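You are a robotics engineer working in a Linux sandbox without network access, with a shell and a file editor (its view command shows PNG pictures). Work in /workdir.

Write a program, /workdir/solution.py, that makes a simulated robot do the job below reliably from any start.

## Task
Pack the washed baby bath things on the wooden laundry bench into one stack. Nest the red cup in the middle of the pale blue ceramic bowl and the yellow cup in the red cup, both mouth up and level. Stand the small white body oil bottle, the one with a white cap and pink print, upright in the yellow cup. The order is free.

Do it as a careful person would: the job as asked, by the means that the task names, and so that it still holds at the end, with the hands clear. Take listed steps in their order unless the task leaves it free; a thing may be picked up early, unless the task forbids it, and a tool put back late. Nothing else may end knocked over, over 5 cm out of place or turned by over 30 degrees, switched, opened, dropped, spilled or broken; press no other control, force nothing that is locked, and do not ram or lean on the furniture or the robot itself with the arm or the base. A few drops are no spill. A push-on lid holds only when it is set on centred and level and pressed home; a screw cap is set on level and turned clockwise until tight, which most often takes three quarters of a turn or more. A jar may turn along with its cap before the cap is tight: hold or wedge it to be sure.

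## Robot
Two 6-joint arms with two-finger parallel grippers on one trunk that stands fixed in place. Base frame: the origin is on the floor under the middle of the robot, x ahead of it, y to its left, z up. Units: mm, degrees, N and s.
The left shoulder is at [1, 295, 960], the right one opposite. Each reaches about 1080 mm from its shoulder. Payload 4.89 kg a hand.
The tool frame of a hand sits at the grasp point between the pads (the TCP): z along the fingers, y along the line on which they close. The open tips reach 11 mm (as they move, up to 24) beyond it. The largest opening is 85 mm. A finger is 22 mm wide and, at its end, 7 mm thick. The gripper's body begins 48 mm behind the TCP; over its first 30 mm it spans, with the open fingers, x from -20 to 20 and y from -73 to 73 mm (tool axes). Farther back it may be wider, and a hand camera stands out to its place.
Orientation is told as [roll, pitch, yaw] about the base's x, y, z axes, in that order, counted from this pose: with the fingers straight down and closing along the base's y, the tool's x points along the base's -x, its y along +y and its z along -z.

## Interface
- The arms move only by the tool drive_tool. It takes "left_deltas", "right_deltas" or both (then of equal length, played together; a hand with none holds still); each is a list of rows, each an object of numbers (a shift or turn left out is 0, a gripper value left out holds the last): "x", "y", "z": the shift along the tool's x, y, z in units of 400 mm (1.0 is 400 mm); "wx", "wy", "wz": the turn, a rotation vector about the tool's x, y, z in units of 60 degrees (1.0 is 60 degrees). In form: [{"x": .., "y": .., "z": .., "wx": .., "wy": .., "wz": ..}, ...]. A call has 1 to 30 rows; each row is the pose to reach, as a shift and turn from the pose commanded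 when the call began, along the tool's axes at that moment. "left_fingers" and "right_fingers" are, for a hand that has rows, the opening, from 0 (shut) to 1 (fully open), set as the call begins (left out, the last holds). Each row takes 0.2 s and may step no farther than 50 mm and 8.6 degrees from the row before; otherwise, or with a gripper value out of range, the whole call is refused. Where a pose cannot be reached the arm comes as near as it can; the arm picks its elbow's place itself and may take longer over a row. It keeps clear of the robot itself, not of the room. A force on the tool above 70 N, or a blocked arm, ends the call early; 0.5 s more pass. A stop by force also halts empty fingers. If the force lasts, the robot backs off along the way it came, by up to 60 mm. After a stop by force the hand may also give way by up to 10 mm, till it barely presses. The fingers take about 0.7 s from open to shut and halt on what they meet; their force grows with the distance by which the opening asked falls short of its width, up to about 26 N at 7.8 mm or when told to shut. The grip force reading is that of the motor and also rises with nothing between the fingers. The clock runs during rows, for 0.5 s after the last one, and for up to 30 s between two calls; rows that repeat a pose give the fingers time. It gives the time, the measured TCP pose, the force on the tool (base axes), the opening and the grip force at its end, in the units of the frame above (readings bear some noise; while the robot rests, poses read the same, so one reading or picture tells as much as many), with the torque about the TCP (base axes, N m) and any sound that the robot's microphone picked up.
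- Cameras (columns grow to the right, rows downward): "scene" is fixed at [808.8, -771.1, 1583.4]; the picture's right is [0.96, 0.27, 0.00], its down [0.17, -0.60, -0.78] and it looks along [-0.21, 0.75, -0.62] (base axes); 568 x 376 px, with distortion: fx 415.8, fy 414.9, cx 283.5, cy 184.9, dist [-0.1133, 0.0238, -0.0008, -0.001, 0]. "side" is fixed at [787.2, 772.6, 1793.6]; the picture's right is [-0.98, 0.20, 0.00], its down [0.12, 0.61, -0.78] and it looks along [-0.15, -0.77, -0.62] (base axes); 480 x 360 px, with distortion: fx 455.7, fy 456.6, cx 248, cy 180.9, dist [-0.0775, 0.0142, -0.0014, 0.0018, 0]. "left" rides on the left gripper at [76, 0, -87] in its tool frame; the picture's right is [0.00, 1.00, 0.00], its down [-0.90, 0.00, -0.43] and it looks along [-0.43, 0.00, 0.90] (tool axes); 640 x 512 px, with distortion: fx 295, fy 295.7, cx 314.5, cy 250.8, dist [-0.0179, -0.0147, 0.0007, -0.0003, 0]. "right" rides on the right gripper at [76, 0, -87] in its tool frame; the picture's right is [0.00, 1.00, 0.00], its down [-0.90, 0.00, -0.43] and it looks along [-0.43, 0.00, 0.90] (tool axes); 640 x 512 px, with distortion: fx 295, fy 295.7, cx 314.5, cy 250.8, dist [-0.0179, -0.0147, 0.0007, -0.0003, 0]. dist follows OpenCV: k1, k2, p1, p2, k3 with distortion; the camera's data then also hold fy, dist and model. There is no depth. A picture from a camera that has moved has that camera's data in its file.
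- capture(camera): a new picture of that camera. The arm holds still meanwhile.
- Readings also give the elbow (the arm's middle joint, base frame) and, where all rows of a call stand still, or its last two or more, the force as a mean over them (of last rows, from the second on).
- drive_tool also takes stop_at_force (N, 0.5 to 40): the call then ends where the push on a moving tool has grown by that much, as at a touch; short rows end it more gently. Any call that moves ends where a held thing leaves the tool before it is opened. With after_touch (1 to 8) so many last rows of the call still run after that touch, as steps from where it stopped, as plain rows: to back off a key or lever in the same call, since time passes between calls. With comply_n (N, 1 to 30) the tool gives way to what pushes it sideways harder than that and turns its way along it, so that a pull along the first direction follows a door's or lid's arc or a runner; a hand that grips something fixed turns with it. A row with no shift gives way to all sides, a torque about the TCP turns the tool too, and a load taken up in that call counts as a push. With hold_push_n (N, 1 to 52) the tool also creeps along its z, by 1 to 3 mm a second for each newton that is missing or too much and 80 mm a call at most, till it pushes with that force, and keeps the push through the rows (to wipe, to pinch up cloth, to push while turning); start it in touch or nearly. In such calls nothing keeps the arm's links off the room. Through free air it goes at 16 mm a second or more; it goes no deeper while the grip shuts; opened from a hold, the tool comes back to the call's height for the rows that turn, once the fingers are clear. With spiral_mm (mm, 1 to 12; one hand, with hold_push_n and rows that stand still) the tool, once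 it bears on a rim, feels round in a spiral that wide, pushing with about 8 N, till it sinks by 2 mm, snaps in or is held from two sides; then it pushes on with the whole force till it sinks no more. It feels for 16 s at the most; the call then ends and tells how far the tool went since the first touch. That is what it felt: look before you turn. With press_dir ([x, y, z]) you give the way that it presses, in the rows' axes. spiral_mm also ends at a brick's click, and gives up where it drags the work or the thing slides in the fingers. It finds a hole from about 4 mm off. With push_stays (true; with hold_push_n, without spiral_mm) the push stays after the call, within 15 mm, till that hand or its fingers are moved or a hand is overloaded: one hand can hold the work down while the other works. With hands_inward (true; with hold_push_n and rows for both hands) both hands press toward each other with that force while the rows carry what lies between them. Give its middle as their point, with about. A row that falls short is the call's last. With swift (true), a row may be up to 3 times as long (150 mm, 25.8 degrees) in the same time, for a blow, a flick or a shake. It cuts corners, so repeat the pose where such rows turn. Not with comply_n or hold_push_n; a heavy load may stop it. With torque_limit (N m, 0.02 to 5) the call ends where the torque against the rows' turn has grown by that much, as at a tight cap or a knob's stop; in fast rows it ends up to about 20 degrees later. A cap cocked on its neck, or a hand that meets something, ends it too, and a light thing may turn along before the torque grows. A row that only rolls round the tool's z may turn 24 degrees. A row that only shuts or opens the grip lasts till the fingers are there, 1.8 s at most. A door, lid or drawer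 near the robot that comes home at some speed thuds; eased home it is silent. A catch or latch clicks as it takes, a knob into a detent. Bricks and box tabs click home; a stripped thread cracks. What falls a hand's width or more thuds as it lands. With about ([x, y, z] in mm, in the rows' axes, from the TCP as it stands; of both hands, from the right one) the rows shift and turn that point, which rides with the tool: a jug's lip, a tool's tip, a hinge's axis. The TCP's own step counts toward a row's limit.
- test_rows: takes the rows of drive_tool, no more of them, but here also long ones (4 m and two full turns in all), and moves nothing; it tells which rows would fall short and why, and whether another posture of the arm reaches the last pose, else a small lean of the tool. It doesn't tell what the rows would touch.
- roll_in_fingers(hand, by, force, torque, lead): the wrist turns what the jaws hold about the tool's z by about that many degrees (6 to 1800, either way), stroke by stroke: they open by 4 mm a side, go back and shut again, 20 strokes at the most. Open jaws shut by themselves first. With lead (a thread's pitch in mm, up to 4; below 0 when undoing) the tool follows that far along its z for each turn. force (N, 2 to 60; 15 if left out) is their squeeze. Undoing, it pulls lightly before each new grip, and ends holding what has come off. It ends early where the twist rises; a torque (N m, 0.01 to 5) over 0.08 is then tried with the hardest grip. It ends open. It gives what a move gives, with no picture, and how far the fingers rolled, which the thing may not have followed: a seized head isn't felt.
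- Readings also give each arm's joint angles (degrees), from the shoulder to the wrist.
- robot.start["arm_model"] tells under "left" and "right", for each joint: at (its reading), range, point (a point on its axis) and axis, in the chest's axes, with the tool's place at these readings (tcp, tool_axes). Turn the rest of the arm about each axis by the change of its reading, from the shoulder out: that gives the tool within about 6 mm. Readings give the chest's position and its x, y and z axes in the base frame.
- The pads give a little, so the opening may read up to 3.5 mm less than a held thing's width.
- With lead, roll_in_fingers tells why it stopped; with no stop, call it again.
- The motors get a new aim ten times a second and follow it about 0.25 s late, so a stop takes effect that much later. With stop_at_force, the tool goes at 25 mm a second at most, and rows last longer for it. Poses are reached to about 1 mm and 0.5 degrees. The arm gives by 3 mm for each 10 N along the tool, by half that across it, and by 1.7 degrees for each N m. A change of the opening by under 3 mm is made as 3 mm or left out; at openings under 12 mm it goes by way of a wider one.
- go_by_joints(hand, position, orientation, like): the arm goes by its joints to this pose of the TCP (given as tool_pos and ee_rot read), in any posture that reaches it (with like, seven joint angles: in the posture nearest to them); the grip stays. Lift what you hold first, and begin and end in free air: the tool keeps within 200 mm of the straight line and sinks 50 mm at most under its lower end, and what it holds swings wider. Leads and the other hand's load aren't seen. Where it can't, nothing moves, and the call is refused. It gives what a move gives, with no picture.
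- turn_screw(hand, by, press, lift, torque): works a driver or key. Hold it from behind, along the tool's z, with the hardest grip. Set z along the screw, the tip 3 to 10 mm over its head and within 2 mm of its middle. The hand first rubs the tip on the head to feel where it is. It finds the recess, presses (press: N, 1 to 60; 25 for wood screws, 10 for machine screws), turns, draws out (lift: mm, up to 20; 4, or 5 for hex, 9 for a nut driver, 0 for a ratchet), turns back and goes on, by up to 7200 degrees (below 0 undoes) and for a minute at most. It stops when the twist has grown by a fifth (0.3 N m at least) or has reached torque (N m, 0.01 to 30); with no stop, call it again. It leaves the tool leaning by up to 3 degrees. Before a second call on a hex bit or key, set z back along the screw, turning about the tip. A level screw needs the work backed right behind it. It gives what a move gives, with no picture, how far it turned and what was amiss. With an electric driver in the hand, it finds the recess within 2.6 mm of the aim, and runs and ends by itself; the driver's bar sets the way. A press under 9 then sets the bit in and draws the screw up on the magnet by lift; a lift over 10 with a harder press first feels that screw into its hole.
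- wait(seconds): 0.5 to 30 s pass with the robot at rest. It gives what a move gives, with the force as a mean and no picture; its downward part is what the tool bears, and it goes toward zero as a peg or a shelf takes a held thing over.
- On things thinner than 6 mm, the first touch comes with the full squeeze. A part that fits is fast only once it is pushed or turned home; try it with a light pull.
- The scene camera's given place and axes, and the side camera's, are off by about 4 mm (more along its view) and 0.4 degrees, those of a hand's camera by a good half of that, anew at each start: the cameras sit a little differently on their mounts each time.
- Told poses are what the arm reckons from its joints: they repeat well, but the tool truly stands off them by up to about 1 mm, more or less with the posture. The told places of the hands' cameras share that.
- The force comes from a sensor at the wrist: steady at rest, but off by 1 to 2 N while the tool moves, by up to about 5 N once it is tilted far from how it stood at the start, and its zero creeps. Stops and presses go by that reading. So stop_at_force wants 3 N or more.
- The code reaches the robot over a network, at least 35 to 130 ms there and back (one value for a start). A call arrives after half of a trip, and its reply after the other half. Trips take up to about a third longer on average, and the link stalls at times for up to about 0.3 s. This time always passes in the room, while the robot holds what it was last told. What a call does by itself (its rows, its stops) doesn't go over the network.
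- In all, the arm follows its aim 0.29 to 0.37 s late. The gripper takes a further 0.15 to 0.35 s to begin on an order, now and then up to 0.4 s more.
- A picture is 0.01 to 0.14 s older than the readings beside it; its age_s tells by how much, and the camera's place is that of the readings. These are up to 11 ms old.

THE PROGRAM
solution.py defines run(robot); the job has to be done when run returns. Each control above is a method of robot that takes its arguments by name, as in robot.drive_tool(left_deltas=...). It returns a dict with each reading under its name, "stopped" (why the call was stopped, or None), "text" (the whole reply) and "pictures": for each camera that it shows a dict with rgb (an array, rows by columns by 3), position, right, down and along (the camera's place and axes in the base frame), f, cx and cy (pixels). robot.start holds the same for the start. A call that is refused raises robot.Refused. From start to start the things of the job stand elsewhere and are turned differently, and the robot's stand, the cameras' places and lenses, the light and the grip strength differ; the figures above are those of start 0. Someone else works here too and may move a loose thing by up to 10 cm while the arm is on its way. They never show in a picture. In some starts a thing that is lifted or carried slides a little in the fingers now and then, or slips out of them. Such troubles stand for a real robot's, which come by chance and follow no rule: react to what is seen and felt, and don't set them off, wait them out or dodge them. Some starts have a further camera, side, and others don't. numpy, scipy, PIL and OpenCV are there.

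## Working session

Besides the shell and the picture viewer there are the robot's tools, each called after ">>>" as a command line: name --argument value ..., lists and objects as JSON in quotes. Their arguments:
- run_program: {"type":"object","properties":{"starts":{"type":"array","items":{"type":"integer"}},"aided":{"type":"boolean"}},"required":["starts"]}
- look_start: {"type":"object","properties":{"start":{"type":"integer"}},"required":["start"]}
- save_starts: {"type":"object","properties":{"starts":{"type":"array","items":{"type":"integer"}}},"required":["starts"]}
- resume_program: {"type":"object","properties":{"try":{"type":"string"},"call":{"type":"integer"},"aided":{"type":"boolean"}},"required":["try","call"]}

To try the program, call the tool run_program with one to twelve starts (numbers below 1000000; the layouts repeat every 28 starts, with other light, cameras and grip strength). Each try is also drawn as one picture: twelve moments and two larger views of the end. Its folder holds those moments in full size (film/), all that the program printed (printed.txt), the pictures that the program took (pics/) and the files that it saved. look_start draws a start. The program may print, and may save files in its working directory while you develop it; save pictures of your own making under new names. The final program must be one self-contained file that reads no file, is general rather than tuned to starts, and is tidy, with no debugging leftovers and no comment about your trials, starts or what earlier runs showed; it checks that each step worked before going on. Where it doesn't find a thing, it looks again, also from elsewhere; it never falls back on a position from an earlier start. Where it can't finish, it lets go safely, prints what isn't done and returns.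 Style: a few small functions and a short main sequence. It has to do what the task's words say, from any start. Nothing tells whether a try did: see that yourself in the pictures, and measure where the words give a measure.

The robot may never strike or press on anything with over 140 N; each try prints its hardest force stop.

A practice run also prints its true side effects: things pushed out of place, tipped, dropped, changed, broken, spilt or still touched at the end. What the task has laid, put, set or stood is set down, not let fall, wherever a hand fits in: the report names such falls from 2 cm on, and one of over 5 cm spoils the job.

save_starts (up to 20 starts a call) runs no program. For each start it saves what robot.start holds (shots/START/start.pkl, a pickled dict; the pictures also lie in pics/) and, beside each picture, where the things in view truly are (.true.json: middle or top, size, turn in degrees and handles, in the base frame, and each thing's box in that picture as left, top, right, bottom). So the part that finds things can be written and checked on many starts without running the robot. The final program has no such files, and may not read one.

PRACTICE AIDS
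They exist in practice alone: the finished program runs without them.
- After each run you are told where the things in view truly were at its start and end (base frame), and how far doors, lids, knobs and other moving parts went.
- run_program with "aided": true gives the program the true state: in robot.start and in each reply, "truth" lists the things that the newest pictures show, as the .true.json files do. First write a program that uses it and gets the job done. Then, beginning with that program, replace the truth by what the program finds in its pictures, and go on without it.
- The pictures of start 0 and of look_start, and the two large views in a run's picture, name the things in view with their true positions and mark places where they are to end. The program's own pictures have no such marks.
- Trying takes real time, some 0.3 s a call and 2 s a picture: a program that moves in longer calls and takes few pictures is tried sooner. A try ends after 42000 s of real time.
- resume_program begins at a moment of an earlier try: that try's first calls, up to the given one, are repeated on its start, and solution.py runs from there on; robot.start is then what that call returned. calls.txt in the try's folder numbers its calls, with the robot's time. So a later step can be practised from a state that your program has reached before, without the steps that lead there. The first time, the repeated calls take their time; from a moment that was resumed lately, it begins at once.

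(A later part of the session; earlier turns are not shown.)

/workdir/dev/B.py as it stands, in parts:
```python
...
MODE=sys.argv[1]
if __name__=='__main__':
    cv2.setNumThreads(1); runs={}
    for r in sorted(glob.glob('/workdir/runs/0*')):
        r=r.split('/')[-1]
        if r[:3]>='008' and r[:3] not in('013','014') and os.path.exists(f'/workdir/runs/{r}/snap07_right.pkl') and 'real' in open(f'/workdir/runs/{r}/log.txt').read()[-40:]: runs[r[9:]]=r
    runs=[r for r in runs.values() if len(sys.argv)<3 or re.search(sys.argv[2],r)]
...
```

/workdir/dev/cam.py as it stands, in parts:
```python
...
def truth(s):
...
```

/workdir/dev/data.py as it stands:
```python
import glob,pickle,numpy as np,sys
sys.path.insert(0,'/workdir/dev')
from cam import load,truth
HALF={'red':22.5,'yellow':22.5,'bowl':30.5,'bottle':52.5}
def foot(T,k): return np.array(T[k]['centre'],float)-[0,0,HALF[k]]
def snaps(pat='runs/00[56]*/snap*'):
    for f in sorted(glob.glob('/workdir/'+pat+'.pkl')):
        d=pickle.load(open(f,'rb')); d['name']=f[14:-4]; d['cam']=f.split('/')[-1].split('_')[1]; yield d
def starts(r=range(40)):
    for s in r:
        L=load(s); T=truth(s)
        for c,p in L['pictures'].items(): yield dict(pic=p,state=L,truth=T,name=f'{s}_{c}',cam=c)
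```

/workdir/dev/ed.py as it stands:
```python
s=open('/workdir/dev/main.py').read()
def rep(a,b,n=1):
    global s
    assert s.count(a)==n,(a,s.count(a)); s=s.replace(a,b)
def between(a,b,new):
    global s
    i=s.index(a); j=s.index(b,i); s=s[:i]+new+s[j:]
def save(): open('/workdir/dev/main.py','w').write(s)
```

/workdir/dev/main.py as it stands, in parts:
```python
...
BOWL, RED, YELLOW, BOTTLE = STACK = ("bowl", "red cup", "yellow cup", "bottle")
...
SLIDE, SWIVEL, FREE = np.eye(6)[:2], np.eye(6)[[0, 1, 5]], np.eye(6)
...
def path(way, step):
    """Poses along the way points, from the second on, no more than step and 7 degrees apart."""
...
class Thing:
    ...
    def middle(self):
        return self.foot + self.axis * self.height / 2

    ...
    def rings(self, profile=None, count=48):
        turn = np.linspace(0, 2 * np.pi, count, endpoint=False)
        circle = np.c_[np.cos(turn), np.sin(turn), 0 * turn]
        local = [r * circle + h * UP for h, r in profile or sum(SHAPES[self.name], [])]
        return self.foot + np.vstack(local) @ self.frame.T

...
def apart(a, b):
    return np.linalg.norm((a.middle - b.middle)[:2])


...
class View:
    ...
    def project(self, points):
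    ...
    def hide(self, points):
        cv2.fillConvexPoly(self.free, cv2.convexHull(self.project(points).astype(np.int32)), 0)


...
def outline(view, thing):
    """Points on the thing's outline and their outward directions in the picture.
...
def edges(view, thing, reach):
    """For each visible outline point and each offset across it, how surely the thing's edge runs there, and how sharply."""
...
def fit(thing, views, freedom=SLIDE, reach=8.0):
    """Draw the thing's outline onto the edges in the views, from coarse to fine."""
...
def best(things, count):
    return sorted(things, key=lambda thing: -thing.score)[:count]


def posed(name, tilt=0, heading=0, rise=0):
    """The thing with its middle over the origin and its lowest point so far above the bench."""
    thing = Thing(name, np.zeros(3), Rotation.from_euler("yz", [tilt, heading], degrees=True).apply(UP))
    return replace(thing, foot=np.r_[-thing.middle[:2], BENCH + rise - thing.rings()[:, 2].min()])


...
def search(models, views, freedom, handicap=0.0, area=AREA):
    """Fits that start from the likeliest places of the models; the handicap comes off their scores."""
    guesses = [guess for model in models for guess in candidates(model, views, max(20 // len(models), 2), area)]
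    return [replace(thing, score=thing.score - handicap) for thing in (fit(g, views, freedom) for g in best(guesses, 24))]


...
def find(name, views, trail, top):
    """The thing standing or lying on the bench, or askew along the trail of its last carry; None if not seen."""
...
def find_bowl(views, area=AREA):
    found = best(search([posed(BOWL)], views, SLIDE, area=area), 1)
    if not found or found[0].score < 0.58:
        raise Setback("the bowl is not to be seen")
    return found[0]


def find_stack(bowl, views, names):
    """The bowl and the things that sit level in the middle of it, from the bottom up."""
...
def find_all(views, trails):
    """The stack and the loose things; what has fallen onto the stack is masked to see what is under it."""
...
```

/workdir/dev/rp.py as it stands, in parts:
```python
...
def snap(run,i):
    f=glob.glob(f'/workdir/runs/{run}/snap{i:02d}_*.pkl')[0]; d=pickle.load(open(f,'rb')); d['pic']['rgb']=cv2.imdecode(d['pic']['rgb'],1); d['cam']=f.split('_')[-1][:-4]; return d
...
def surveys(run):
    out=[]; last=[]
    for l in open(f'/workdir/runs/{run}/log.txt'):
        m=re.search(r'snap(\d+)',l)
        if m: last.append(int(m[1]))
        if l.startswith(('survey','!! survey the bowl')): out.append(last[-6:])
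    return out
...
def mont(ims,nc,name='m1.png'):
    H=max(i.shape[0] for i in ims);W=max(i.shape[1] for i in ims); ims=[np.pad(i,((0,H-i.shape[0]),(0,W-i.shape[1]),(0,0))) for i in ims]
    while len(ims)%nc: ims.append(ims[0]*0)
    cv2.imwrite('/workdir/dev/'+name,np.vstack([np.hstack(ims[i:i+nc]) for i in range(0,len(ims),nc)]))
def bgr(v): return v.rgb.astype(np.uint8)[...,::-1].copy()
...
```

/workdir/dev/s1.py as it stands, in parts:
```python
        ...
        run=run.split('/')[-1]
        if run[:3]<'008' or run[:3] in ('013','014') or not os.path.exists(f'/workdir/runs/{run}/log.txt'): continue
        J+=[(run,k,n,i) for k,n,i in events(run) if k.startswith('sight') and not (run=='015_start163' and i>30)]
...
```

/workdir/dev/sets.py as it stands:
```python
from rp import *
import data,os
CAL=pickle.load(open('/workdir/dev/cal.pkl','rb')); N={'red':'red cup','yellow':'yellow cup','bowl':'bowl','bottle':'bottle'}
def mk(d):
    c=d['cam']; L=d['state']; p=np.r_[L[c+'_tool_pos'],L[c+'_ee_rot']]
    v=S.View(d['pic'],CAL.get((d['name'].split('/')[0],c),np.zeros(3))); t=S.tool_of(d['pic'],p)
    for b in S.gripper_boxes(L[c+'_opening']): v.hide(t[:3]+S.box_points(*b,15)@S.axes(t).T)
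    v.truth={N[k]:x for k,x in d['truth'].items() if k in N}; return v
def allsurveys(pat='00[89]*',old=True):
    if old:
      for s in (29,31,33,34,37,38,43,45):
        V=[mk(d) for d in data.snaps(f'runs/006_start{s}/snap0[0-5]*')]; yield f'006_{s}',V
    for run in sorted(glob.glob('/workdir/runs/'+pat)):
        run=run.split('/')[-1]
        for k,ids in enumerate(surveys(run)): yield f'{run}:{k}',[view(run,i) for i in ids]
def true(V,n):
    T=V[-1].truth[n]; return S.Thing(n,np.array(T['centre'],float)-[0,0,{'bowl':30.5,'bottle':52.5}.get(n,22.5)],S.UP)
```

```bash
cd /workdir/dev; python - <<'E'
from ed import rep,between,save
between('def find_all(','# ---------------------------------------------------------------- the room over','''def find_all(views, trails):
    """The stack and the loose things; what has fallen onto the stack is masked to see what is under it."""
    bowl = find_bowl(views)
    stack, loose, names = find_stack(bowl, views, STACK), [], list(STACK)
    while len(stack) < len(names):
        name = names.pop()
        if thing := find(name, views, trails.get(name), stack[-1]):
            loose.append(thing)
            if apart(thing, bowl) < bowl.radius:
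                for view in views:
                    view.hide(thing.rings())
                stack = max(stack, find_stack(bowl, views, names), key=len)
    return stack, loose


''')
save()
E
python t16.py 020_214:3 020_214:7 020_211:1 020_211:2 020_219:2 020_216:1 | cut -c1-330; for s in 210 211 212 219; do echo == $s; awk '/DROP/{f=1} f' ../runs/020_start$s/log.txt | grep -E '^(survey|plan_transfer|!!|lower|sight|  +\*)' | cut -c1-170 | head -26; done
```

```text
020_214:3 ['bowl', 'red cup', 'yellow cup'] [('bowl', [-2.0, -2.0, 0.0], 0, 0, 0.85), ('red cup', [-3.0, -3.0, -0.0], 0, 0, 0.33), ('yellow cup', [-2.0, -2.0, -0.0], 0, 0, 0.65), ('bottle', [-3.0, -3.0, 6.0], 36, 35, 0.7)] 8.6 263
   bottle left 16.7 [701. 109. 985.  -7. -35.   2.] None grip 68 0.0 6.5 0.3
020_214:7 ['bowl', 'red cup', 'yellow cup'] [('bowl', [-2.0, -2.0, 0.0], 0, 0, 0.86), ('red cup', [-3.0, -3.0, -0.0], 0, 0, 0.34), ('yellow cup', [-2.0, -2.0, -0.0], 0, 0, 0.64), ('bottle', [-3.0, -3.0, 5.0], 36, 35, 0.69)] 8.6 312
   bottle left 18.1 [701. 110. 985.  -7. -35.   2.] None grip 68 0.0 6.0 0.4
020_211:1 ['bowl', 'red cup'] [('bowl', [-1.0, -3.0, 0.0], 0, 0, 0.95), ('red cup', [-3.0, -6.0, -10.0], 0, 84, 0.55), ('bottle', [-3.0, -1.0, 3.0], 0, 0, 0.67), ('yellow cup', [-1.0, -3.0, -0.0], 0, 0, 0.77)] 8.0 323
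   yellow cup right 0.3 [ 701. -138.  951.   -0.  -10.   10.] None grip 45 -10.0 40.3 0.7
   bottle right 6.3 [1001. -150.  974.    0.  -35.   20.] None grip 68 -35.0 28.2 0.3
020_211:2 ['bowl'] [('bowl', [-1.0, -2.0, 0.0], 0, 0, 0.94), ('bottle', [-2.0, -1.0, 3.0], 0, 0, 0.77), ('yellow cup', [0.0, -2.0, -0.0], 0, 0, 0.85), ('red cup', [-0.0, -2.0, 3.0], 83, 84, 0.59)] 11.5 323
   red cup right 121.9 [707.  57. 952.  -0. -13.  22.] [882.5   2.5 900. ] grip 16 70.0 0.8 0.5
   yellow cup right 0.3 [ 702. -137.  951.   -0.  -10.   10.] None grip 45 -10.0 40.3 0.7
   bottle right 6.3 [1002. -150.  974.    0.  -35.   20.] None grip 68 -35.0 25.8 0.4
020_219:2 ['bowl'] [('bowl', [-1.0, -0.0, 0.0], 0, 0, 0.96), ('bottle', [-1.0, -3.0, 3.0], 0, 0, 0.79), ('yellow cup', [-2.0, -1.0, -0.0], 0, 0, 0.92), ('red cup', [-1.0, -1.0, -4.0], 81, 82, 0.62)] 11.4 344
   red cup right 129.9 [ 691. -140.  944.  -10.    4.   43.] [667.5   2.5 900. ] grip 16 85.0 -1.3 0.3
   yellow cup right 0.0 [ 707. -362.  951.    0.    0.  -10.] None grip 45 0.0 42.1 0.5
   bottle right 0.9 [ 883. -301.  976.    0.  -15.    0.] None grip 68 -15.0 28.4 0.6
020_216:1 ['bowl', 'red cup', 'yellow cup'] [('bowl', [-1.0, -0.0, 0.0], 0, 0, 0.95), ('red cup', [-3.0, 0.0, -0.0], 0, 0, 0.4), ('yellow cup', [-1.0, 0.0, -0.0], 0, 0, 0.89), ('bottle', [-1.0, 0.0, 3.0], 0, 0, 0.76)] 6.6 344
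   bottle right 4.6 [912. -35. 975.   0. -25.  20.] None grip 68 -25.0 35.7 0.5
== 210
!! DROP red cup -80
          * red cup [723.0, -109.0, 933.0, 83]
survey (['bowl'], ['bowl@[729.0, 82.0, 930.0] tilt 0 sc 0.96 err [-0.9, -1.5, 0.5]', 'bottle@[921.0, -51.0, 955.0] tilt 0 sc 0.79 err [-0.1, 0.4, 0.5]', 'yellow cup@[663.
plan_transfer ('red cup', 'right', 15.8, [733.0, -133.0, 938.0, 20.0, 59.0, -45.0], None, 'grip', 45, -20.0, 'room', 7.2)
sight red cup@[720.0, -109.0, 933.0] tilt 81 sc 0.91 err [-1.7, 0.5, 0.1]
          * red cup [720.0, -109.0, 933.0, 84]
          * red cup [720.0, -110.0, 978.0, 83]
          * red cup [729.0, 82.0, 1024.0, 3]
          * red cup [729.0, 82.0, 1013.0, 2]
          * red cup [730.0, 84.0, 927.0, 1]
lower (True, 1.1, [727.7, 82.7, 952.0, 0.0, -20.0, 30.0])
plan_transfer ('yellow cup', 'right', 8.7, [645.0, -335.0, 935.0, -21.0, 61.0, 112.0], None, 'grip', 45, -20.0, 'room', 13.2)
sight yellow cup@[658.0, -354.0, 929.0] tilt 82 sc 0.61 err [-2.2, -0.9, 5.8]
          * yellow cup [664.0, -352.0, 923.0, 0]
          * yellow cup [664.0, -350.0, 968.0, 0]
          * yellow cup [723.0, 57.0, 1019.0, 76]
          * yellow cup [733.0, 89.0, 1012.0, 82]
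          * yellow cup [726.0, 92.0, 1016.0, 54]
          * red cup [730.0, 88.0, 927.0, 0]
          * yellow cup [729.0, 91.0, 964.0, 55]
lower (False, 28.9, [718.1, 94.1, 962.3, -17.1, 6.6, 120.0])
          * yellow cup [727.0, 91.0, 1018.0, 54]
          * yellow cup [728.0, 91.0, 1016.0, 54]
          * yellow cup [728.0, 96.0, 1017.0, 54]
          * red cup [730.0, 89.0, 929.0, 4]
          * yellow cup [729.0, 95.0, 965.0, 56]
== 211
!! DROP red cup 40
          * red cup [704.0, 58.0, 937.0, 84]
survey (['bowl', 'red cup'], ['bowl@[702.0, 55.0, 930.0] tilt 0 sc 0.95 err [-1.2, -2.8, 0.5]', 'red cup@[701.0, 52.0, 926.0] tilt 0 sc 0.55 err [-3.2, -6.5, -10.5]', 'bo
plan_transfer ('yellow cup', 'right', 0.3, [701.0, -138.0, 951.0, -0.0, -10.0, 10.0], None, 'grip', 45, -10.0, 'room', 40.3)
sight yellow cup@[704.0, -135.0, 922.0] tilt 0 sc 0.88 err [0.8, -0.3, -0.5]
sight yellow cup@[704.0, -135.0, 922.0] tilt 0 sc 0.89 err [0.9, -0.3, -0.5]
          * yellow cup [703.0, -135.0, 967.0, 1]
          * yellow cup [700.0, 52.0, 1013.0, 0]
!! watch_stack the red cup is not seated in the bowl
!! place the red cup is not seated in the bowl
          * yellow cup [704.0, -135.0, 967.0, 0]
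          * yellow cup [703.0, -135.0, 923.0, 0]
lower (True, 0.0, [702.7, -135.5, 951.1, -0.0, -10.0, 10.0])
survey (['bowl'], ['bowl@[702.0, 56.0, 930.0] tilt 0 sc 0.94 err [-0.8, -2.0, 0.5]', 'bottle@[1006.0, -148.0, 955.0] tilt 0 sc 0.77 err [-1.9, -1.0, 0.5]', 'yellow cup@[7
!! plan_transfer there is too little room to take the red cup
survey (['bowl', 'red cup'], ['bowl@[702.0, 56.0, 930.0] tilt 0 sc 0.93 err [-1.2, -2.2, 0.5]', 'red cup@[700.0, 54.0, 926.0] tilt 0 sc 0.55 err [-4.4, -3.8, -10.5]', 'bo
plan_transfer ('yellow cup', 'right', 0.5, [702.0, -138.0, 951.0, 0.0, -10.0, 40.0], None, 'grip', 45, -10.0, 'room', 40.3)
sight yellow cup@[703.0, -135.0, 922.0] tilt 0 sc 0.82 err [0.4, -0.1, -0.5]
sight yellow cup@[704.0, -135.0, 922.0] tilt 0 sc 0.83 err [0.6, 0.3, -0.5]
          * yellow cup [703.0, -134.0, 967.0, 0]
          * yellow cup [699.0, 54.0, 1012.0, 0]
!! watch_stack the red cup is not seated in the bowl
!! place the red cup is not seated in the bowl
          * yellow cup [703.0, -134.0, 967.0, 0]
          * yellow cup [703.0, -134.0, 923.0, 0]
lower (True, 0.5, [702.6, -135.8, 951.1, 0.0, -10.0, 40.0])
== 212
!! DROP yellow cup -80
          * yellow cup [692.0, -369.0, 928.0, 83]
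survey (['bowl', 'red cup'], ['bowl@[713.0, -44.0, 930.0] tilt 0 sc 0.96 err [-1.1, -0.1, 0.5]', 'red cup@[711.0, -45.0, 926.0] tilt 0 sc 0.89 err [-1.7, 1.0, -0.5]', 'bo
plan_transfer ('yellow cup', 'right', 46.8, [714.0, -376.0, 936.0, 0.0, 47.0, -9.0], array([ 687.5, -312.5,  900. ]), 'grip', 45, -35.0, 'room', 19.8)
!! sight the yellow cup is not where it was
!! pick the yellow cup is not where it was
survey (['bowl', 'red cup'], ['bowl@[713.0, -44.0, 930.0] tilt 0 sc 0.95 err [-1.4, 0.2, 0.5]', 'red cup@[711.0, -45.0, 926.0] tilt 0 sc 0.88 err [-1.9, 1.3, -0.5]', 'bot
plan_transfer ('yellow cup', 'right', 2.1, [692.0, -396.0, 935.0, 0.0, 62.0, -88.0], None, 'grip', 45, -20.0, 'room', 15.7)
sight yellow cup@[692.0, -368.0, 929.0] tilt 82 sc 0.84 err [0.2, -0.1, 0.8]
          * yellow cup [692.0, -368.0, 973.0, 83]
          * yellow cup [707.0, -71.0, 1022.0, 7]
          * yellow cup [712.0, -45.0, 1012.0, 0]
          * yellow cup [713.0, -45.0, 942.0, 0]
lower (True, 11.6, [710.1, -45.9, 958.8, 0.0, -20.0, 15.0])
          * yellow cup [713.0, -46.0, 931.0, 0]
plan_transfer ('bottle', 'left', 4.4, [867.0, 77.0, 976.0, 0.0, -15.0, -60.0], None, 'grip', 68, -15.0, 'room', 17.9)
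sight bottle@[868.0, 76.0, 955.0] tilt 0 sc 0.87 err [-0.1, 0.6, 0.5]
sight bottle@[868.0, 76.0, 955.0] tilt 0 sc 0.86 err [-0.1, 0.5, 0.5]
          * bottle [868.0, 74.0, 1032.0, 0]
          * bottle [713.0, -46.0, 1042.0, 0]
          * bottle [713.0, -44.0, 964.0, 0]
lower (True, 0.1, [710.6, -43.4, 987.5, 0.0, -15.0, -30.0])
survey (['bowl', 'red cup', 'yellow cup', 'bottle'], ['bowl@[713.0, -44.0, 930.0] tilt 0 sc 0.91 err [-1.0, -0.0, 0.5]', 'red cup@[712.0, -45.0, 926.0] tilt 0 sc 0.37 err
== 219
!! DROP red cup 28
          * red cup [688.0, -145.0, 937.0, 82]
survey (['bowl'], ['bowl@[689.0, -141.0, 930.0] tilt 0 sc 0.96 err [-1.1, -0.5, 0.5]', 'bottle@[885.0, -301.0, 955.0] tilt 0 sc 0.79 err [-1.1, -2.6, 0.5]', 'yellow cup@[
!! plan_transfer there is too little room to take the red cup
survey (['bowl'], ['bowl@[689.0, -142.0, 930.0] tilt 0 sc 0.95 err [-0.9, -0.7, 0.5]', 'bottle@[885.0, -300.0, 955.0] tilt 0 sc 0.77 err [-1.0, -1.8, 0.5]', 'yellow cup@[
plan_transfer ('red cup', 'right', 123.7, [690.0, -143.0, 949.0, 0.0, -10.0, 38.0], array([672.5,   7.5, 900. ]), 'grip', 16, 70.0, 'room', -0.0)
sight red cup@[687.0, -146.0, 938.0] tilt 80 sc 0.76 err [-1.1, -0.6, 1.0]
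          * red cup [689.0, -144.0, 937.0, 82]
          * red cup [689.0, -144.0, 1007.0, 82]
          * red cup [675.0, 10.0, 1027.0, 93]
          * red cup [672.0, 8.0, 936.0, 90]
lower (True, 0.2, [672.6, 8.0, 947.9, 1.2, -17.7, 30.0])
          * red cup [671.0, 8.0, 932.0, 83]
survey (['bowl'], ['bowl@[690.0, -142.0, 930.0] tilt 0 sc 0.97 err [-1.0, 0.2, 0.5]', 'bottle@[885.0, -300.0, 955.0] tilt 0 sc 0.77 err [-0.9, -1.9, 0.5]', 'yellow cup@[7
plan_transfer ('red cup', 'left', 14.9, [650.0, -4.0, 938.0, 20.0, 59.0, -132.0], None, 'grip', 45, -20.0, 'room', 9.2)
sight red cup@[672.0, 9.0, 933.0] tilt 81 sc 0.90 err [0.7, 1.0, 1.1]
          * red cup [671.0, 9.0, 976.0, 82]
          * red cup [682.0, -120.0, 1025.0, 12]
          * red cup [691.0, -143.0, 1013.0, 1]
          * red cup [691.0, -141.0, 928.0, 2]
lower (True, 0.8, [689.2, -139.6, 952.0, 0.0, -20.0, -30.0])
          * red cup [691.0, -140.0, 927.0, 0]
plan_transfer ('yellow cup', 'right', 0.0, [708.0, -362.0, 951.0, 0.0, 0.0, -10.0], None, 'grip', 45, 0.0, 'room', 37.7)
sight yellow cup@[709.0, -362.0, 922.0] tilt 0 sc 0.94 err [0.0, -0.8, -0.5]
sight yellow cup@[709.0, -362.0, 922.0] tilt 0 sc 0.92 err [0.3, -0.7, -0.5]
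          * yellow cup [709.0, -362.0, 967.0, 0]
```

```bash
cd /workdir/dev; cat > g4.py <<'E'
from sets import *
from main import *
import sys
run,k,n=sys.argv[1],int(sys.argv[2]),sys.argv[3]
ids=surveys(run)[k]; vs=[view(run,ids[i]) for i in (0,2,3,5)]; t=true(vs,n); print(vs[-1].truth[n])
up=best(search([posed(n)],vs,SLIDE),3); ly=best(search([posed(n,82,h) for h in range(0,360,30)],vs,SWIVEL),2)
for x in up+ly+[fit(t,vs)]: print(x.middle.round(1),round(x.tilt),round(x.score,2),[len(edges(v,x,2)[0]) for v in vs])
ims=[]
for v in vs:
    im=cv2.resize(bgr(v),None,fx=4,fy=4,interpolation=cv2.INTER_CUBIC)
    for th,c in ((up[0],(0,255,0)),(ly[0],(255,0,0))):
        for p in v.project(outline(v,th)[0]): cv2.circle(im,tuple((p*4+1.5).astype(int).tolist()),2,c,-1)
    c=(v.project(t.middle)*4).astype(int).clip(-200,[2700,2200]); im=np.pad(im,((450,450),(450,450),(0,0))); ims.append(im[c[1]+250:c[1]+650,c[0]+250:c[0]+650])
mont(ims,4)
E
python g4.py 020_start210 1 'yellow cup'
```

```text
{'name': 'stacking cup', 'centre': [660.0, -353.0, 923.0], 'size': [64.0, 61.0, 45.0], 'yaw': -13.0, 'tilt': 0, 'foot_top_z': [900.0, 945.0]}
[ 670.6 -367.6  922.5] 0 0.34 [26, 17, 72, 72]
[ 833.6 -172.5  922.5] 0 0.19 [72, 72, 72, 72]
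[ 833.7 -172.4  922.5] 0 0.19 [72, 72, 72, 72]
[ 663.1 -355.6  928.9] 82 0.63 [29, 18, 72, 69]
[ 664.2 -355.1  928.9] 82 0.61 [30, 20, 72, 70]
[ 660.6 -354.3  923. ] 0 0.88 [30, 20, 72, 72]
```

View /workdir/dev/m1.png

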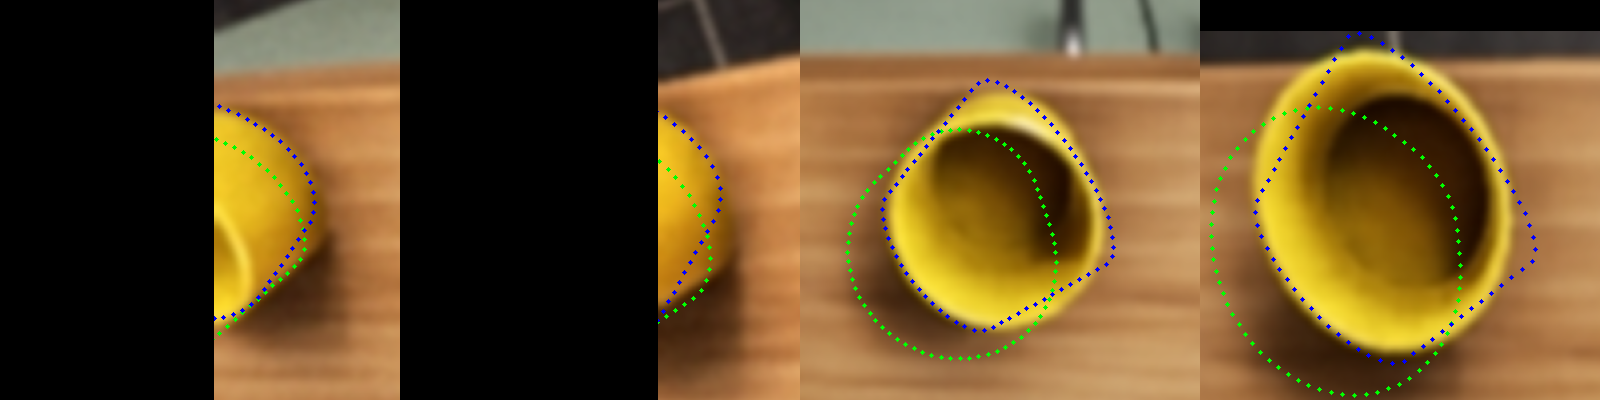

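```bash
cd /workdir/dev; python - <<'E'
from ed import rep,between,save
rep('''    found = search([posed(name)], views, SLIDE)
''','''    upright = posed(name)
    found = search([upright], views, SLIDE)
''')
rep('''    return next((thing for thing in best(found, 1) if thing.score > 0.42), None)''','''    found += [fit(replace(upright, foot=upright.foot + [*thing.middle[:2], 0]), views) for thing in best(found, 4)]
    return next((thing for thing in best(found, 1) if thing.score > 0.42), None)''')
rep('''    while len(stack) > 1 and (stack[-1].score < 0.5 or fit(stack[-1], views, FREE, reach=2).tilt > 14):
        stack.pop()
    return stack
''','''    while len(stack) > 1 and not seated(stack[-1], views):
        stack.pop()
    return stack
''')
rep('''def find_stack(bowl''','''def seated(thing, views):
    return thing.score > (0.5 if thing.name == BOTTLE else 0.6) and fit(thing, views, FREE, reach=2).tilt < 14


def find_stack(bowl''')
save()
E
cat > F.py <<'E'
# every recorded survey, through find_all, against the truth
from sets import *
from main import *
from multiprocessing import Pool
def job(a):
    run,k,ids=a; vs=[view(run,ids[i]) for i in (0,2,3,5)]; T=vs[-1].truth; T0=snap(run,5)['truth']
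    if any(n not in T or n not in T0 for n in STACK): return None
    log=open(f'/workdir/runs/{run}/log.txt').read(); before=log[:log.index(f'snap{ids[0]:02d}')]
    trails={n:[np.array(T0[n]['centre']),np.array(T[BOWL]['centre'])] for n in STACK[1:] if re.search(f"the {n} slipped|DROP {n}",before)}
    tag=f'{run}:{k}'
    try: stack,loose=find_all(vs,trails)
    except Setback: return tag,['no bowl'],[]
    got={t.name:t for t in stack+loose}; bad=[]; sc=[]
    for n in STACK:
        c=np.array(T[n]['centre']); t=got.get(n)
        if c[2]<880: 
            if t: bad.append(f'{n} ghost {t.score:.2f}')
        elif t is None: bad.append(f'{n} missed (tilt {T[n]["tilt"]})')
        elif np.linalg.norm(t.middle-c)>9 or abs(t.tilt-T[n]['tilt'])>15: bad.append(f'{n} off {np.linalg.norm(t.middle-c):.0f} tilt {t.tilt:.0f}/{T[n]["tilt"]} sc {t.score:.2f}')
        elif t in loose or t is stack[-1]: sc.append((n,t.nested,T[n]['tilt']>5,round(float(t.score),2)))
    return tag,bad,sc
if __name__=='__main__':
    cv2.setNumThreads(1); J=[]
    for r in sorted(glob.glob('/workdir/runs/0*')):
        r=r.split('/')[-1]
        if re.search(sys.argv[1],r) and os.path.exists(f'/workdir/runs/{r}/snap07_right.pkl'): J+=[(r,k,ids) for k,ids in enumerate(surveys(r)[:5])]
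    with Pool(2) as p: R=[x for x in p.map(job,J,1) if x]
    print(len(R),'surveys'); st={}
    for tag,bad,sc in R:
        if bad: print(tag,bad)
        for *k,s in sc: st.setdefault(tuple(k),[]).append((s,tag))
    for k,X in sorted(st.items()): print(k,len(X),'med',np.median([x[0] for x in X]),sorted(X)[:3])
E
time timeout 570 python F.py '^(01[5-9]|020)'
```

```text
real	9m30.011s
user	0m0.476s
sys	0m0.034s
```

```bash
pkill -f F.py; cd /workdir/dev; grep -n "def seated" -A2 main.py; grep -n "best(found, 4)" main.py; export OMP_NUM_THREADS=1 OPENBLAS_NUM_THREADS=1; time timeout 200 python F.py '^020_start210'
```

```text
454:def seated(thing, views):
455-    return thing.score > (0.5 if thing.name == BOTTLE else 0.6) and fit(thing, views, FREE, reach=2).tilt < 14
456-
443:    found += [fit(replace(upright, foot=upright.foot + [*thing.middle[:2], 0]), views) for thing in best(found, 4)]
5 surveys
('bottle', False, False) 4 med 0.795 [(0.77, '020_start210:3'), (0.79, '020_start210:1'), (0.8, '020_start210:0')]
('bottle', True, False) 1 med 0.81 [(0.81, '020_start210:4')]
('bowl', False, False) 2 med 0.96 [(0.96, '020_start210:0'), (0.96, '020_start210:1')]
('red cup', False, False) 1 med 0.77 [(0.77, '020_start210:0')]
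('red cup', False, True) 1 med 0.76 [(0.76, '020_start210:1')]
('red cup', True, False) 2 med 0.89 [(0.89, '020_start210:2'), (0.89, '020_start210:3')]
('yellow cup', False, False) 4 med 0.935 [(0.88, '020_start210:1'), (0.93, '020_start210:3'), (0.94, '020_start210:0')]
real	0m19.205s
user	0m35.887s
sys	0m0.257s
```

```bash
cd /workdir/dev; export OMP_NUM_THREADS=1 OPENBLAS_NUM_THREADS=1; timeout 2400 python F.py '^(01[5-9]|020)' > F.out 2>&1; cat F.out
```

```text
201 surveys
015_start159:2 ['red cup missed (tilt 0)', 'yellow cup missed (tilt 0)', 'bottle off 170 tilt 0/22 sc 0.42']
015_start159:3 ['bottle missed (tilt 28)']
016_start168:3 ['bottle off 9 tilt 0/0 sc 0.55']
('bottle', False, False) 127 med 0.74 [(0.46, '020_start217:1'), (0.51, '015_start161:1'), (0.53, '015_start161:0')]
('bottle', False, True) 3 med 0.68 [(0.67, '019_start199:1'), (0.68, '020_start218:1'), (0.71, '019_start199:2')]
('bottle', True, False) 64 med 0.78 [(0.58, '015_start153:1'), (0.6, '015_start157:1'), (0.64, '015_start158:1')]
('bottle', True, True) 4 med 0.675 [(0.51, '020_start214:1'), (0.67, '020_start214:2'), (0.68, '020_start214:4')]
('bowl', False, False) 100 med 0.96 [(0.76, '018_start180:0'), (0.77, '017_start180:0'), (0.77, '019_start180:0')]
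('red cup', False, False) 91 med 0.84 [(0.54, '018_start192:1'), (0.56, '017_start185:1'), (0.58, '017_start179:1')]
('red cup', False, True) 8 med 0.605 [(0.52, '020_start211:1'), (0.54, '020_start211:3'), (0.57, '020_start211:4')]
('red cup', True, False) 14 med 0.9 [(0.88, '017_start180:2'), (0.88, '020_start212:2'), (0.89, '020_start210:2')]
('yellow cup', False, False) 111 med 0.87 [(0.64, '017_start178:0'), (0.65, '018_start178:0'), (0.66, '017_start180:1')]
('yellow cup', False, True) 2 med 0.665 [(0.53, '020_start212:1'), (0.8, '020_start212:2')]
('yellow cup', True, False) 23 med 0.82 [(0.64, '020_start214:4'), (0.65, '020_start214:3'), (0.66, '015_start159:3')]
```

```bash
cd /workdir/dev; cp main.py main_v10.py; cat main.py harness.py drop.py > ../solution.py; python -c "import ast;ast.parse(open('../solution.py').read())"
```

```text
(no output)
```

>>> run_program --starts '[210,214,215,217,224,227,228,234]' --aided true

```text
start 210: the program ran to its end; ended at 227 s after 101 calls; force stops 0; side effects: none; picture: runs/021_start210/film.png
truly, at the start (base frame, mm): stacking cup middle [863.0, 110.0, 923.0], turned 0.0 degrees; rinse bowl middle [730.0, 83.0, 930.0], turned -20.0 degrees; stacking cup middle [660.0, -353.0, 923.0], turned -13.0 degrees; travel bottle middle [921.0, -51.0, 952.0], turned -37.0 degrees; yellow cup top [660.0, -353.0, 904.0], turned -13.0 degrees
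truly, at the end (base frame, mm): stacking cup middle [728.0, 83.0, 927.0], turned -45.0 degrees; rinse bowl middle [729.0, 83.0, 930.0], turned -19.0 degrees; stacking cup middle [728.0, 83.0, 931.0], turned 31.0 degrees; travel bottle middle [727.0, 82.0, 964.0], turned -27.0 degrees; yellow cup top [728.0, 83.0, 912.0], turned 31.0 degrees; leather shoe middle [744.0, 322.0, 949.0], turned 2.0 degrees
truly, parts that move: polishing brush turns from 0 (shut) to 360 (open) degrees: -0 at the start, -0 to -0 on the way, -0 at the end; battery tester button slides from 0 (shut) to 3 (open) mm: -0 at the start, -0 to -0 on the way, -0 at the end; shoe polisher switch slides from 0 (shut) to 12 (open) mm: 0 at the start, 0 to 0 on the way, 0 at the end; tester slot spring slides from 0 (shut) to 4 (open) mm: -0 at the start, -0 to -0 on the way, -0 at the end; detector test button slides from 0 (shut) to 3 (open) mm: -0 at the start, -0 to -0 on the way, -0 at the end; detector battery lid turns from 0 (shut) to 105 (open) degrees: -0 at the start, -0 to -0 on the way, -0 at the end; battery charger switch slides from 0 (shut) to 12 (open) mm: 0 at the start, 0 to 0 on the way, 0 at the end; charger left slot spring slides from 0 (shut) to 4 (open) mm: -0 at the start, -0 to -0 on the way, -0 at the end
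Looking again: the red cup slipped out of the fingers.
The stack is complete.

start 214: the program ran to its end; ended at 236 s after 107 calls; force stops 0; side effects: none; picture: runs/021_start214/film.png
truly, at the start (base frame, mm): stacking cup middle [913.0, 160.0, 923.0], turned 0.0 degrees; rinse bowl middle [736.0, 109.0, 930.0], turned 25.0 degrees; stacking cup middle [715.0, -230.0, 923.0], turned 164.0 degrees; travel bottle middle [878.0, 13.0, 952.0], turned 37.0 degrees; yellow cup top [715.0, -230.0, 904.0], turned 164.0 degrees; leather shoe middle [794.0, 372.0, 949.0], turned 2.0 degrees; travel bottle cap middle [878.0, 13.0, 999.0], turned 37.0 degrees
truly, at the end (base frame, mm): stacking cup middle [734.0, 108.0, 927.0], turned -61.0 degrees; rinse bowl middle [735.0, 107.0, 930.0], turned 25.0 degrees; stacking cup middle [734.0, 108.0, 931.0], turned -167.0 degrees; travel bottle middle [733.0, 110.0, 964.0], turned 30.0 degrees; yellow cup top [734.0, 108.0, 912.0], turned -167.0 degrees
truly, parts that move: battery tester button slides from 0 (shut) to 3 (open) mm: -0 at the start, -0 to -0 on the way, -0 at the end; tester slot spring slides from 0 (shut) to 4 (open) mm: -0 at the start, -0 to -0 on the way, -0 at the end; polishing brush turns from 0 (shut) to 360 (open) degrees: -0 at the start, -0 to -0 on the way, -0 at the end; battery charger switch slides from 0 (shut) to 12 (open) mm: 0 at the start, 0 to 0 on the way, 0 at the end; detector test button slides from 0 (shut) to 3 (open) mm: -0 at the start, -0 to -0 on the way, -0 at the end; detector battery lid turns from 0 (shut) to 105 (open) degrees: -0 at the start, -0 to -0 on the way, -0 at the end; charger left slot spring slides from 0 (shut) to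 4 (open) mm: -0 at the start, -0 to -0 on the way, -0 at the end; charger right slot spring slides from 0 (shut) to 4 (open) mm: -0 at the start, -0 to -0 on the way, -0 at the end
Looking again: the bottle slipped out of the fingers.
The stack is complete.

start 215: the program ran to its end; ended at 217 s after 101 calls; force stops 0; side effects: none; picture: runs/021_start215/film.png
truly, at the start (base frame, mm): stacking cup middle [863.0, 110.0, 923.0], turned 0.0 degrees; rinse bowl middle [737.0, -11.0, 930.0], turned -71.0 degrees; stacking cup middle [678.0, -313.0, 923.0], turned 59.0 degrees; travel bottle middle [952.0, 38.0, 952.0], turned 31.0 degrees; yellow cup top [678.0, -313.0, 904.0], turned 59.0 degrees; alkaline battery middle [810.0, -255.0, 911.0], turned -90.0 degrees; rechargeable battery middle [810.0, -310.0, 911.0], turned -90.0 degrees
truly, at the end (base frame, mm): stacking cup middle [739.0, -8.0, 927.0], turned -46.0 degrees; rinse bowl middle [736.0, -10.0, 930.0], turned -71.0 degrees; stacking cup middle [739.0, -8.0, 931.0], turned 80.0 degrees; travel bottle middle [739.0, -8.0, 964.0], turned -35.0 degrees; yellow cup top [739.0, -8.0, 912.0], turned 80.0 degrees; leather shoe middle [744.0, 322.0, 949.0], turned 2.0 degrees
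truly, parts that move: polishing brush turns from 0 (shut) to 360 (open) degrees: -0 at the start, -0 to -0 on the way, -0 at the end; battery tester button slides from 0 (shut) to 3 (open) mm: -0 at the start, -0 to -0 on the way, -0 at the end; battery charger switch slides from 0 (shut) to 12 (open) mm: 0 at the start, 0 to 0 on the way, 0 at the end; shoe polisher switch slides from 0 (shut) to 12 (open) mm: 0 at the start, 0 to 0 on the way, 0 at the end; charger left slot spring slides from 0 (shut) to 4 (open) mm: -0 at the start, -0 to -0 on the way, -0 at the end; tester slot spring slides from 0 (shut) to 4 (open) mm: -0 at the start, -0 to -0 on the way, -0 at the end; detector test button slides from 0 (shut) to 3 (open) mm: -0 at the start, -0 to -0 on the way, -0 at the end; detector battery lid turns from 0 (shut) to 105 (open) degrees: -0 at the start, -0 to -0 on the way, -0 at the end
Looking again: the bottle slipped out of the fingers.
The stack is complete.

start 217: the program ran to its end; ended at 238 s after 104 calls; force stops 0; side effects: none; picture: runs/021_start217/film.png
truly, at the start (base frame, mm): stacking cup middle [883.0, 6.0, 923.0], turned 56.0 degrees; rinse bowl middle [703.0, -85.0, 930.0], turned 169.0 degrees; stacking cup middle [701.0, -253.0, 923.0], turned -12.0 degrees; travel bottle middle [794.0, 102.0, 952.0], turned 171.0 degrees; yellow cup top [701.0, -253.0, 904.0], turned -12.0 degrees; travel bottle cap middle [794.0, 102.0, 999.0], turned 171.0 degrees; leather shoe middle [744.0, 322.0, 949.0], turned 2.0 degrees; leather shoe middle [851.0, 312.0, 949.0], turned 2.0 degrees; rechargeable battery middle [810.0, -310.0, 911.0], turned -90.0 degrees; alkaline battery middle [810.0, -255.0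, 911.0], turned -90.0 degrees; battery tray middle [810.0, -310.0, 906.0], turned -90.0 degrees; rechargeable battery middle [810.0, -365.0, 911.0], turned -90.0 degrees
truly, at the end (base frame, mm): stacking cup middle [704.0, -83.0, 927.0], turned 46.0 degrees; rinse bowl middle [703.0, -85.0, 930.0], turned 169.0 degrees; stacking cup middle [704.0, -83.0, 931.0], turned 7.0 degrees; travel bottle middle [704.0, -84.0, 964.0], turned 138.0 degrees; yellow cup top [704.0, -83.0, 912.0], turned 7.0 degrees; leather shoe middle [744.0, 322.0, 949.0], turned 2.0 degrees
truly, parts that move: polishing brush turns from 0 (shut) to 360 (open) degrees: -0 at the start, -0 to -0 on the way, -0 at the end; battery tester button slides from 0 (shut) to 3 (open) mm: -0 at the start, -0 to -0 on the way, -0 at the end; tester slot spring slides from 0 (shut) to 4 (open) mm: -0 at the start, -0 to -0 on the way, -0 at the end; battery charger switch slides from 0 (shut) to 12 (open) mm: 0 at the start, 0 to 0 on the way, 0 at the end; charger left slot spring slides from 0 (shut) to 4 (open) mm: -0 at the start, -0 to -0 on the way, -0 at the end; shoe polisher switch slides from 0 (shut) to 12 (open) mm: 0 at the start, 0 to 0 on the way, 0 at the end; detector test button slides from 0 (shut) to 3 (open) mm: -0 at the start, -0 to -0 on the way, -0 at the end; detector battery lid turns from 0 (shut) to 105 (open) degrees: -0 at the start, -0 to -0 on the way, -0 at the end
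Looking again: the bottle slipped out of the fingers.
The stack is complete.

start 224: the program ran to its end; ended at 230 s after 101 calls; force stops 0; side effects: none; picture: runs/021_start224/film.png
truly, at the start (base frame, mm): stacking cup middle [873.0, 0.0, 923.0], turned 177.0 degrees; rinse bowl middle [636.0, 8.0, 930.0], turned -23.0 degrees; stacking cup middle [665.0, -334.0, 923.0], turned 70.0 degrees; travel bottle middle [645.0, -152.0, 952.0], turned 17.0 degrees; yellow cup top [665.0, -334.0, 904.0], turned 70.0 degrees; travel bottle cap middle [645.0, -152.0, 999.0], turned 17.0 degrees; leather shoe middle [694.0, 272.0, 949.0], turned 2.0 degrees; leather shoe middle [801.0, 262.0, 949.0], turned 2.0 degrees; alkaline battery middle [760.0, -305.0, 911.0], turned -90.0 degrees; rechargeable battery middle [760.0, -360.0, 911.0], turned -90.0 degrees; tester slot spring middle [776.0, -230.0, 926.0], slid to -0.0 (shut 0.0, open 4.0); battery tray middle [760.0, -360.0, 906.0], turned -90.0 degrees; rechargeable battery middle [760.0, -415.0, 911.0], turned -90.0 degrees; battery tester button middle [786.0, -182.0, 921.0], slid to -0.0 (shut 0.0, open 3.0); battery tester middle [802.0, -200.0, 915.0], turned -90.0 degrees; shoe polisher switch middle [904.0, 346.0, 1000.0], slid to 0.0 (shut 0.0, open 12.0)
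truly, at the end (base frame, mm): stacking cup middle [637.0, 5.0, 927.0], turned -174.0 degrees; rinse bowl middle [636.0, 9.0, 930.0], turned -23.0 degrees; stacking cup middle [638.0, 5.0, 931.0], turned 113.0 degrees; travel bottle middle [637.0, 6.0, 964.0], turned -61.0 degrees; yellow cup top [638.0, 5.0, 912.0], turned 113.0 degrees; leather shoe middle [694.0, 272.0, 949.0], turned 2.0 degrees; rechargeable battery middle [760.0, -415.0, 911.0], turned -90.0 degrees
truly, parts that move: tester slot spring slides from 0 (shut) to 4 (open) mm: -0 at the start, -0 to -0 on the way, -0 at the end; battery tester button slides from 0 (shut) to 3 (open) mm: -0 at the start, -0 to -0 on the way, -0 at the end; shoe polisher switch slides from 0 (shut) to 12 (open) mm: 0 at the start, 0 to 0 on the way, 0 at the end; polishing brush turns from 0 (shut) to 360 (open) degrees: -0 at the start, -0 to -0 on the way, -0 at the end; battery charger switch slides from 0 (shut) to 12 (open) mm: 0 at the start, 0 to 0 on the way, 0 at the end; charger left slot spring slides from 0 (shut) to 4 (open) mm: -0 at the start, -0 to -0 on the way, -0 at the end; detector test button slides from 0 (shut) to 3 (open) mm: -0 at the start, -0 to -0 on the way, -0 at the end; detector battery lid turns from 0 (shut) to 105 (open) degrees: -0 at the start, -0 to -0 on the way, -0 at the end
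Looking again: the bottle slipped out of the fingers.
The stack is complete.

start 227: the program ran to its end; ended at 288 s after 124 calls; force stops 0; side effects: none; picture: runs/021_start227/film.png
truly, at the start (base frame, mm): stacking cup middle [863.0, 110.0, 923.0], turned 0.0 degrees; rinse bowl middle [708.0, 68.0, 930.0], turned -128.0 degrees; stacking cup middle [662.0, -327.0, 923.0], turned -161.0 degrees; travel bottle middle [1025.0, 65.0, 952.0], turned 47.0 degrees; yellow cup top [662.0, -327.0, 904.0], turned -161.0 degrees; leather shoe middle [744.0, 322.0, 949.0], turned 2.0 degrees
truly, at the end (base frame, mm): stacking cup middle [710.0, 69.0, 927.0], turned -78.0 degrees; rinse bowl middle [708.0, 67.0, 930.0], turned -128.0 degrees; stacking cup middle [710.0, 70.0, 931.0], turned -114.0 degrees; travel bottle middle [710.0, 68.0, 964.0], turned -5.0 degrees; yellow cup top [710.0, 70.0, 912.0], turned -114.0 degrees; leather shoe middle [744.0, 322.0, 949.0], turned 2.0 degrees
truly, parts that move: polishing brush turns from 0 (shut) to 360 (open) degrees: -0 at the start, -0 to -0 on the way, -0 at the end; battery tester button slides from 0 (shut) to 3 (open) mm: -0 at the start, -0 to -0 on the way, -0 at the end; battery charger switch slides from 0 (shut) to 12 (open) mm: 0 at the start, 0 to 0 on the way, 0 at the end; shoe polisher switch slides from 0 (shut) to 12 (open) mm: 0 at the start, 0 to 0 on the way, 0 at the end; tester slot spring slides from 0 (shut) to 4 (open) mm: -0 at the start, -0 to -0 on the way, -0 at the end; detector test button slides from 0 (shut) to 3 (open) mm: -0 at the start, -0 to -0 on the way, -0 at the end; detector battery lid turns from 0 (shut) to 105 (open) degrees: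 -0 at the start, -0 to -0 on the way, -0 at the end; charger left slot spring slides from 0 (shut) to 4 (open) mm: -0 at the start, -0 to -0 on the way, -0 at the end
Looking again: the yellow cup is not where it was.
Looking again: the bottle slipped out of the fingers.
The stack is complete.

start 228: the program ran to its end; ended at 467 s after 196 calls; force stops 0; side effects: none; picture: runs/021_start228/film.png
truly, at the start (base frame, mm): stacking cup middle [872.0, 49.0, 923.0], turned -2.0 degrees; rinse bowl middle [654.0, 48.0, 930.0], turned 162.0 degrees; stacking cup middle [608.0, -218.0, 923.0], turned 108.0 degrees; travel bottle middle [795.0, 54.0, 952.0], turned 46.0 degrees; yellow cup top [608.0, -218.0, 904.0], turned 108.0 degrees; travel bottle cap middle [795.0, 54.0, 999.0], turned 46.0 degrees; leather shoe middle [694.0, 322.0, 949.0], turned 2.0 degrees
truly, at the end (base frame, mm): stacking cup middle [651.0, 50.0, 927.0], turned -62.0 degrees; rinse bowl middle [654.0, 49.0, 930.0], turned 162.0 degrees; stacking cup middle [651.0, 50.0, 931.0], turned 135.0 degrees; travel bottle middle [650.0, 49.0, 964.0], turned 19.0 degrees; yellow cup top [651.0, 50.0, 912.0], turned 135.0 degrees; leather shoe middle [694.0, 322.0, 949.0], turned 2.0 degrees
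truly, parts that move: polishing brush turns from 0 (shut) to 360 (open) degrees: -0 at the start, -0 to -0 on the way, 0 at the end; shoe polisher switch slides from 0 (shut) to 12 (open) mm: 0 at the start, 0 to 0 on the way, 0 at the end; battery tester button slides from 0 (shut) to 3 (open) mm: -0 at the start, -0 to -0 on the way, -0 at the end; tester slot spring slides from 0 (shut) to 4 (open) mm: -0 at the start, -0 to -0 on the way, -0 at the end; battery charger switch slides from 0 (shut) to 12 (open) mm: 0 at the start, 0 to 0 on the way, 0 at the end; charger left slot spring slides from 0 (shut) to 4 (open) mm: -0 at the start, -0 to -0 on the way, -0 at the end; charger right slot spring slides from 0 (shut) to 4 (open) mm: -0 at the start, -0 to -0 on the way, -0 at the end; detector test button slides from 0 (shut) to 3 (open) mm: -0 at the start, -0 to -0 on the way, -0 at the end
Looking again: the bottle slipped out of the fingers.
Looking again: there is too little room to take the bottle.
Looking again: the left hand did not get where it was sent.
Looking again: the right hand did not get where it was sent.
The stack is complete.

start 234: the program ran to its end; ended at 234 s after 102 calls; force stops 0; side effects: none; picture: runs/021_start234/film.png
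truly, at the start (base frame, mm): stacking cup middle [913.0, 160.0, 923.0], turned 0.0 degrees; rinse bowl middle [777.0, 107.0, 930.0], turned 161.0 degrees; stacking cup middle [746.0, -49.0, 923.0], turned 157.0 degrees; travel bottle middle [916.0, 82.0, 952.0], turned -151.0 degrees; yellow cup top [746.0, -49.0, 904.0], turned 157.0 degrees; leather shoe middle [794.0, 372.0, 949.0], turned 2.0 degrees
truly, at the end (base frame, mm): stacking cup middle [779.0, 106.0, 927.0], turned -58.0 degrees; rinse bowl middle [777.0, 109.0, 930.0], turned 162.0 degrees; stacking cup middle [779.0, 106.0, 931.0], turned 156.0 degrees; travel bottle middle [781.0, 105.0, 964.0], turned -128.0 degrees; yellow cup top [779.0, 106.0, 912.0], turned 156.0 degrees
truly, parts that move: battery tester button slides from 0 (shut) to 3 (open) mm: -0 at the start, -0 to -0 on the way, -0 at the end; tester slot spring slides from 0 (shut) to 4 (open) mm: -0 at the start, -0 to -0 on the way, -0 at the end; polishing brush turns from 0 (shut) to 360 (open) degrees: -0 at the start, -0 to -0 on the way, -0 at the end; battery charger switch slides from 0 (shut) to 12 (open) mm: 0 at the start, 0 to 0 on the way, 0 at the end; detector test button slides from 0 (shut) to 3 (open) mm: -0 at the start, -0 to -0 on the way, -0 at the end; detector battery lid turns from 0 (shut) to 105 (open) degrees: -0 at the start, -0 to -0 on the way, -0 at the end; charger right slot spring slides from 0 (shut) to 4 (open) mm: -0 at the start, -0 to -0 on the way, -0 at the end; charger left slot spring slides from 0 (shut) to 4 (open) mm: -0 at the start, -0 to -0 on the way, -0 at the end
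Looking again: the bottle slipped out of the fingers.
The stack is complete.
```

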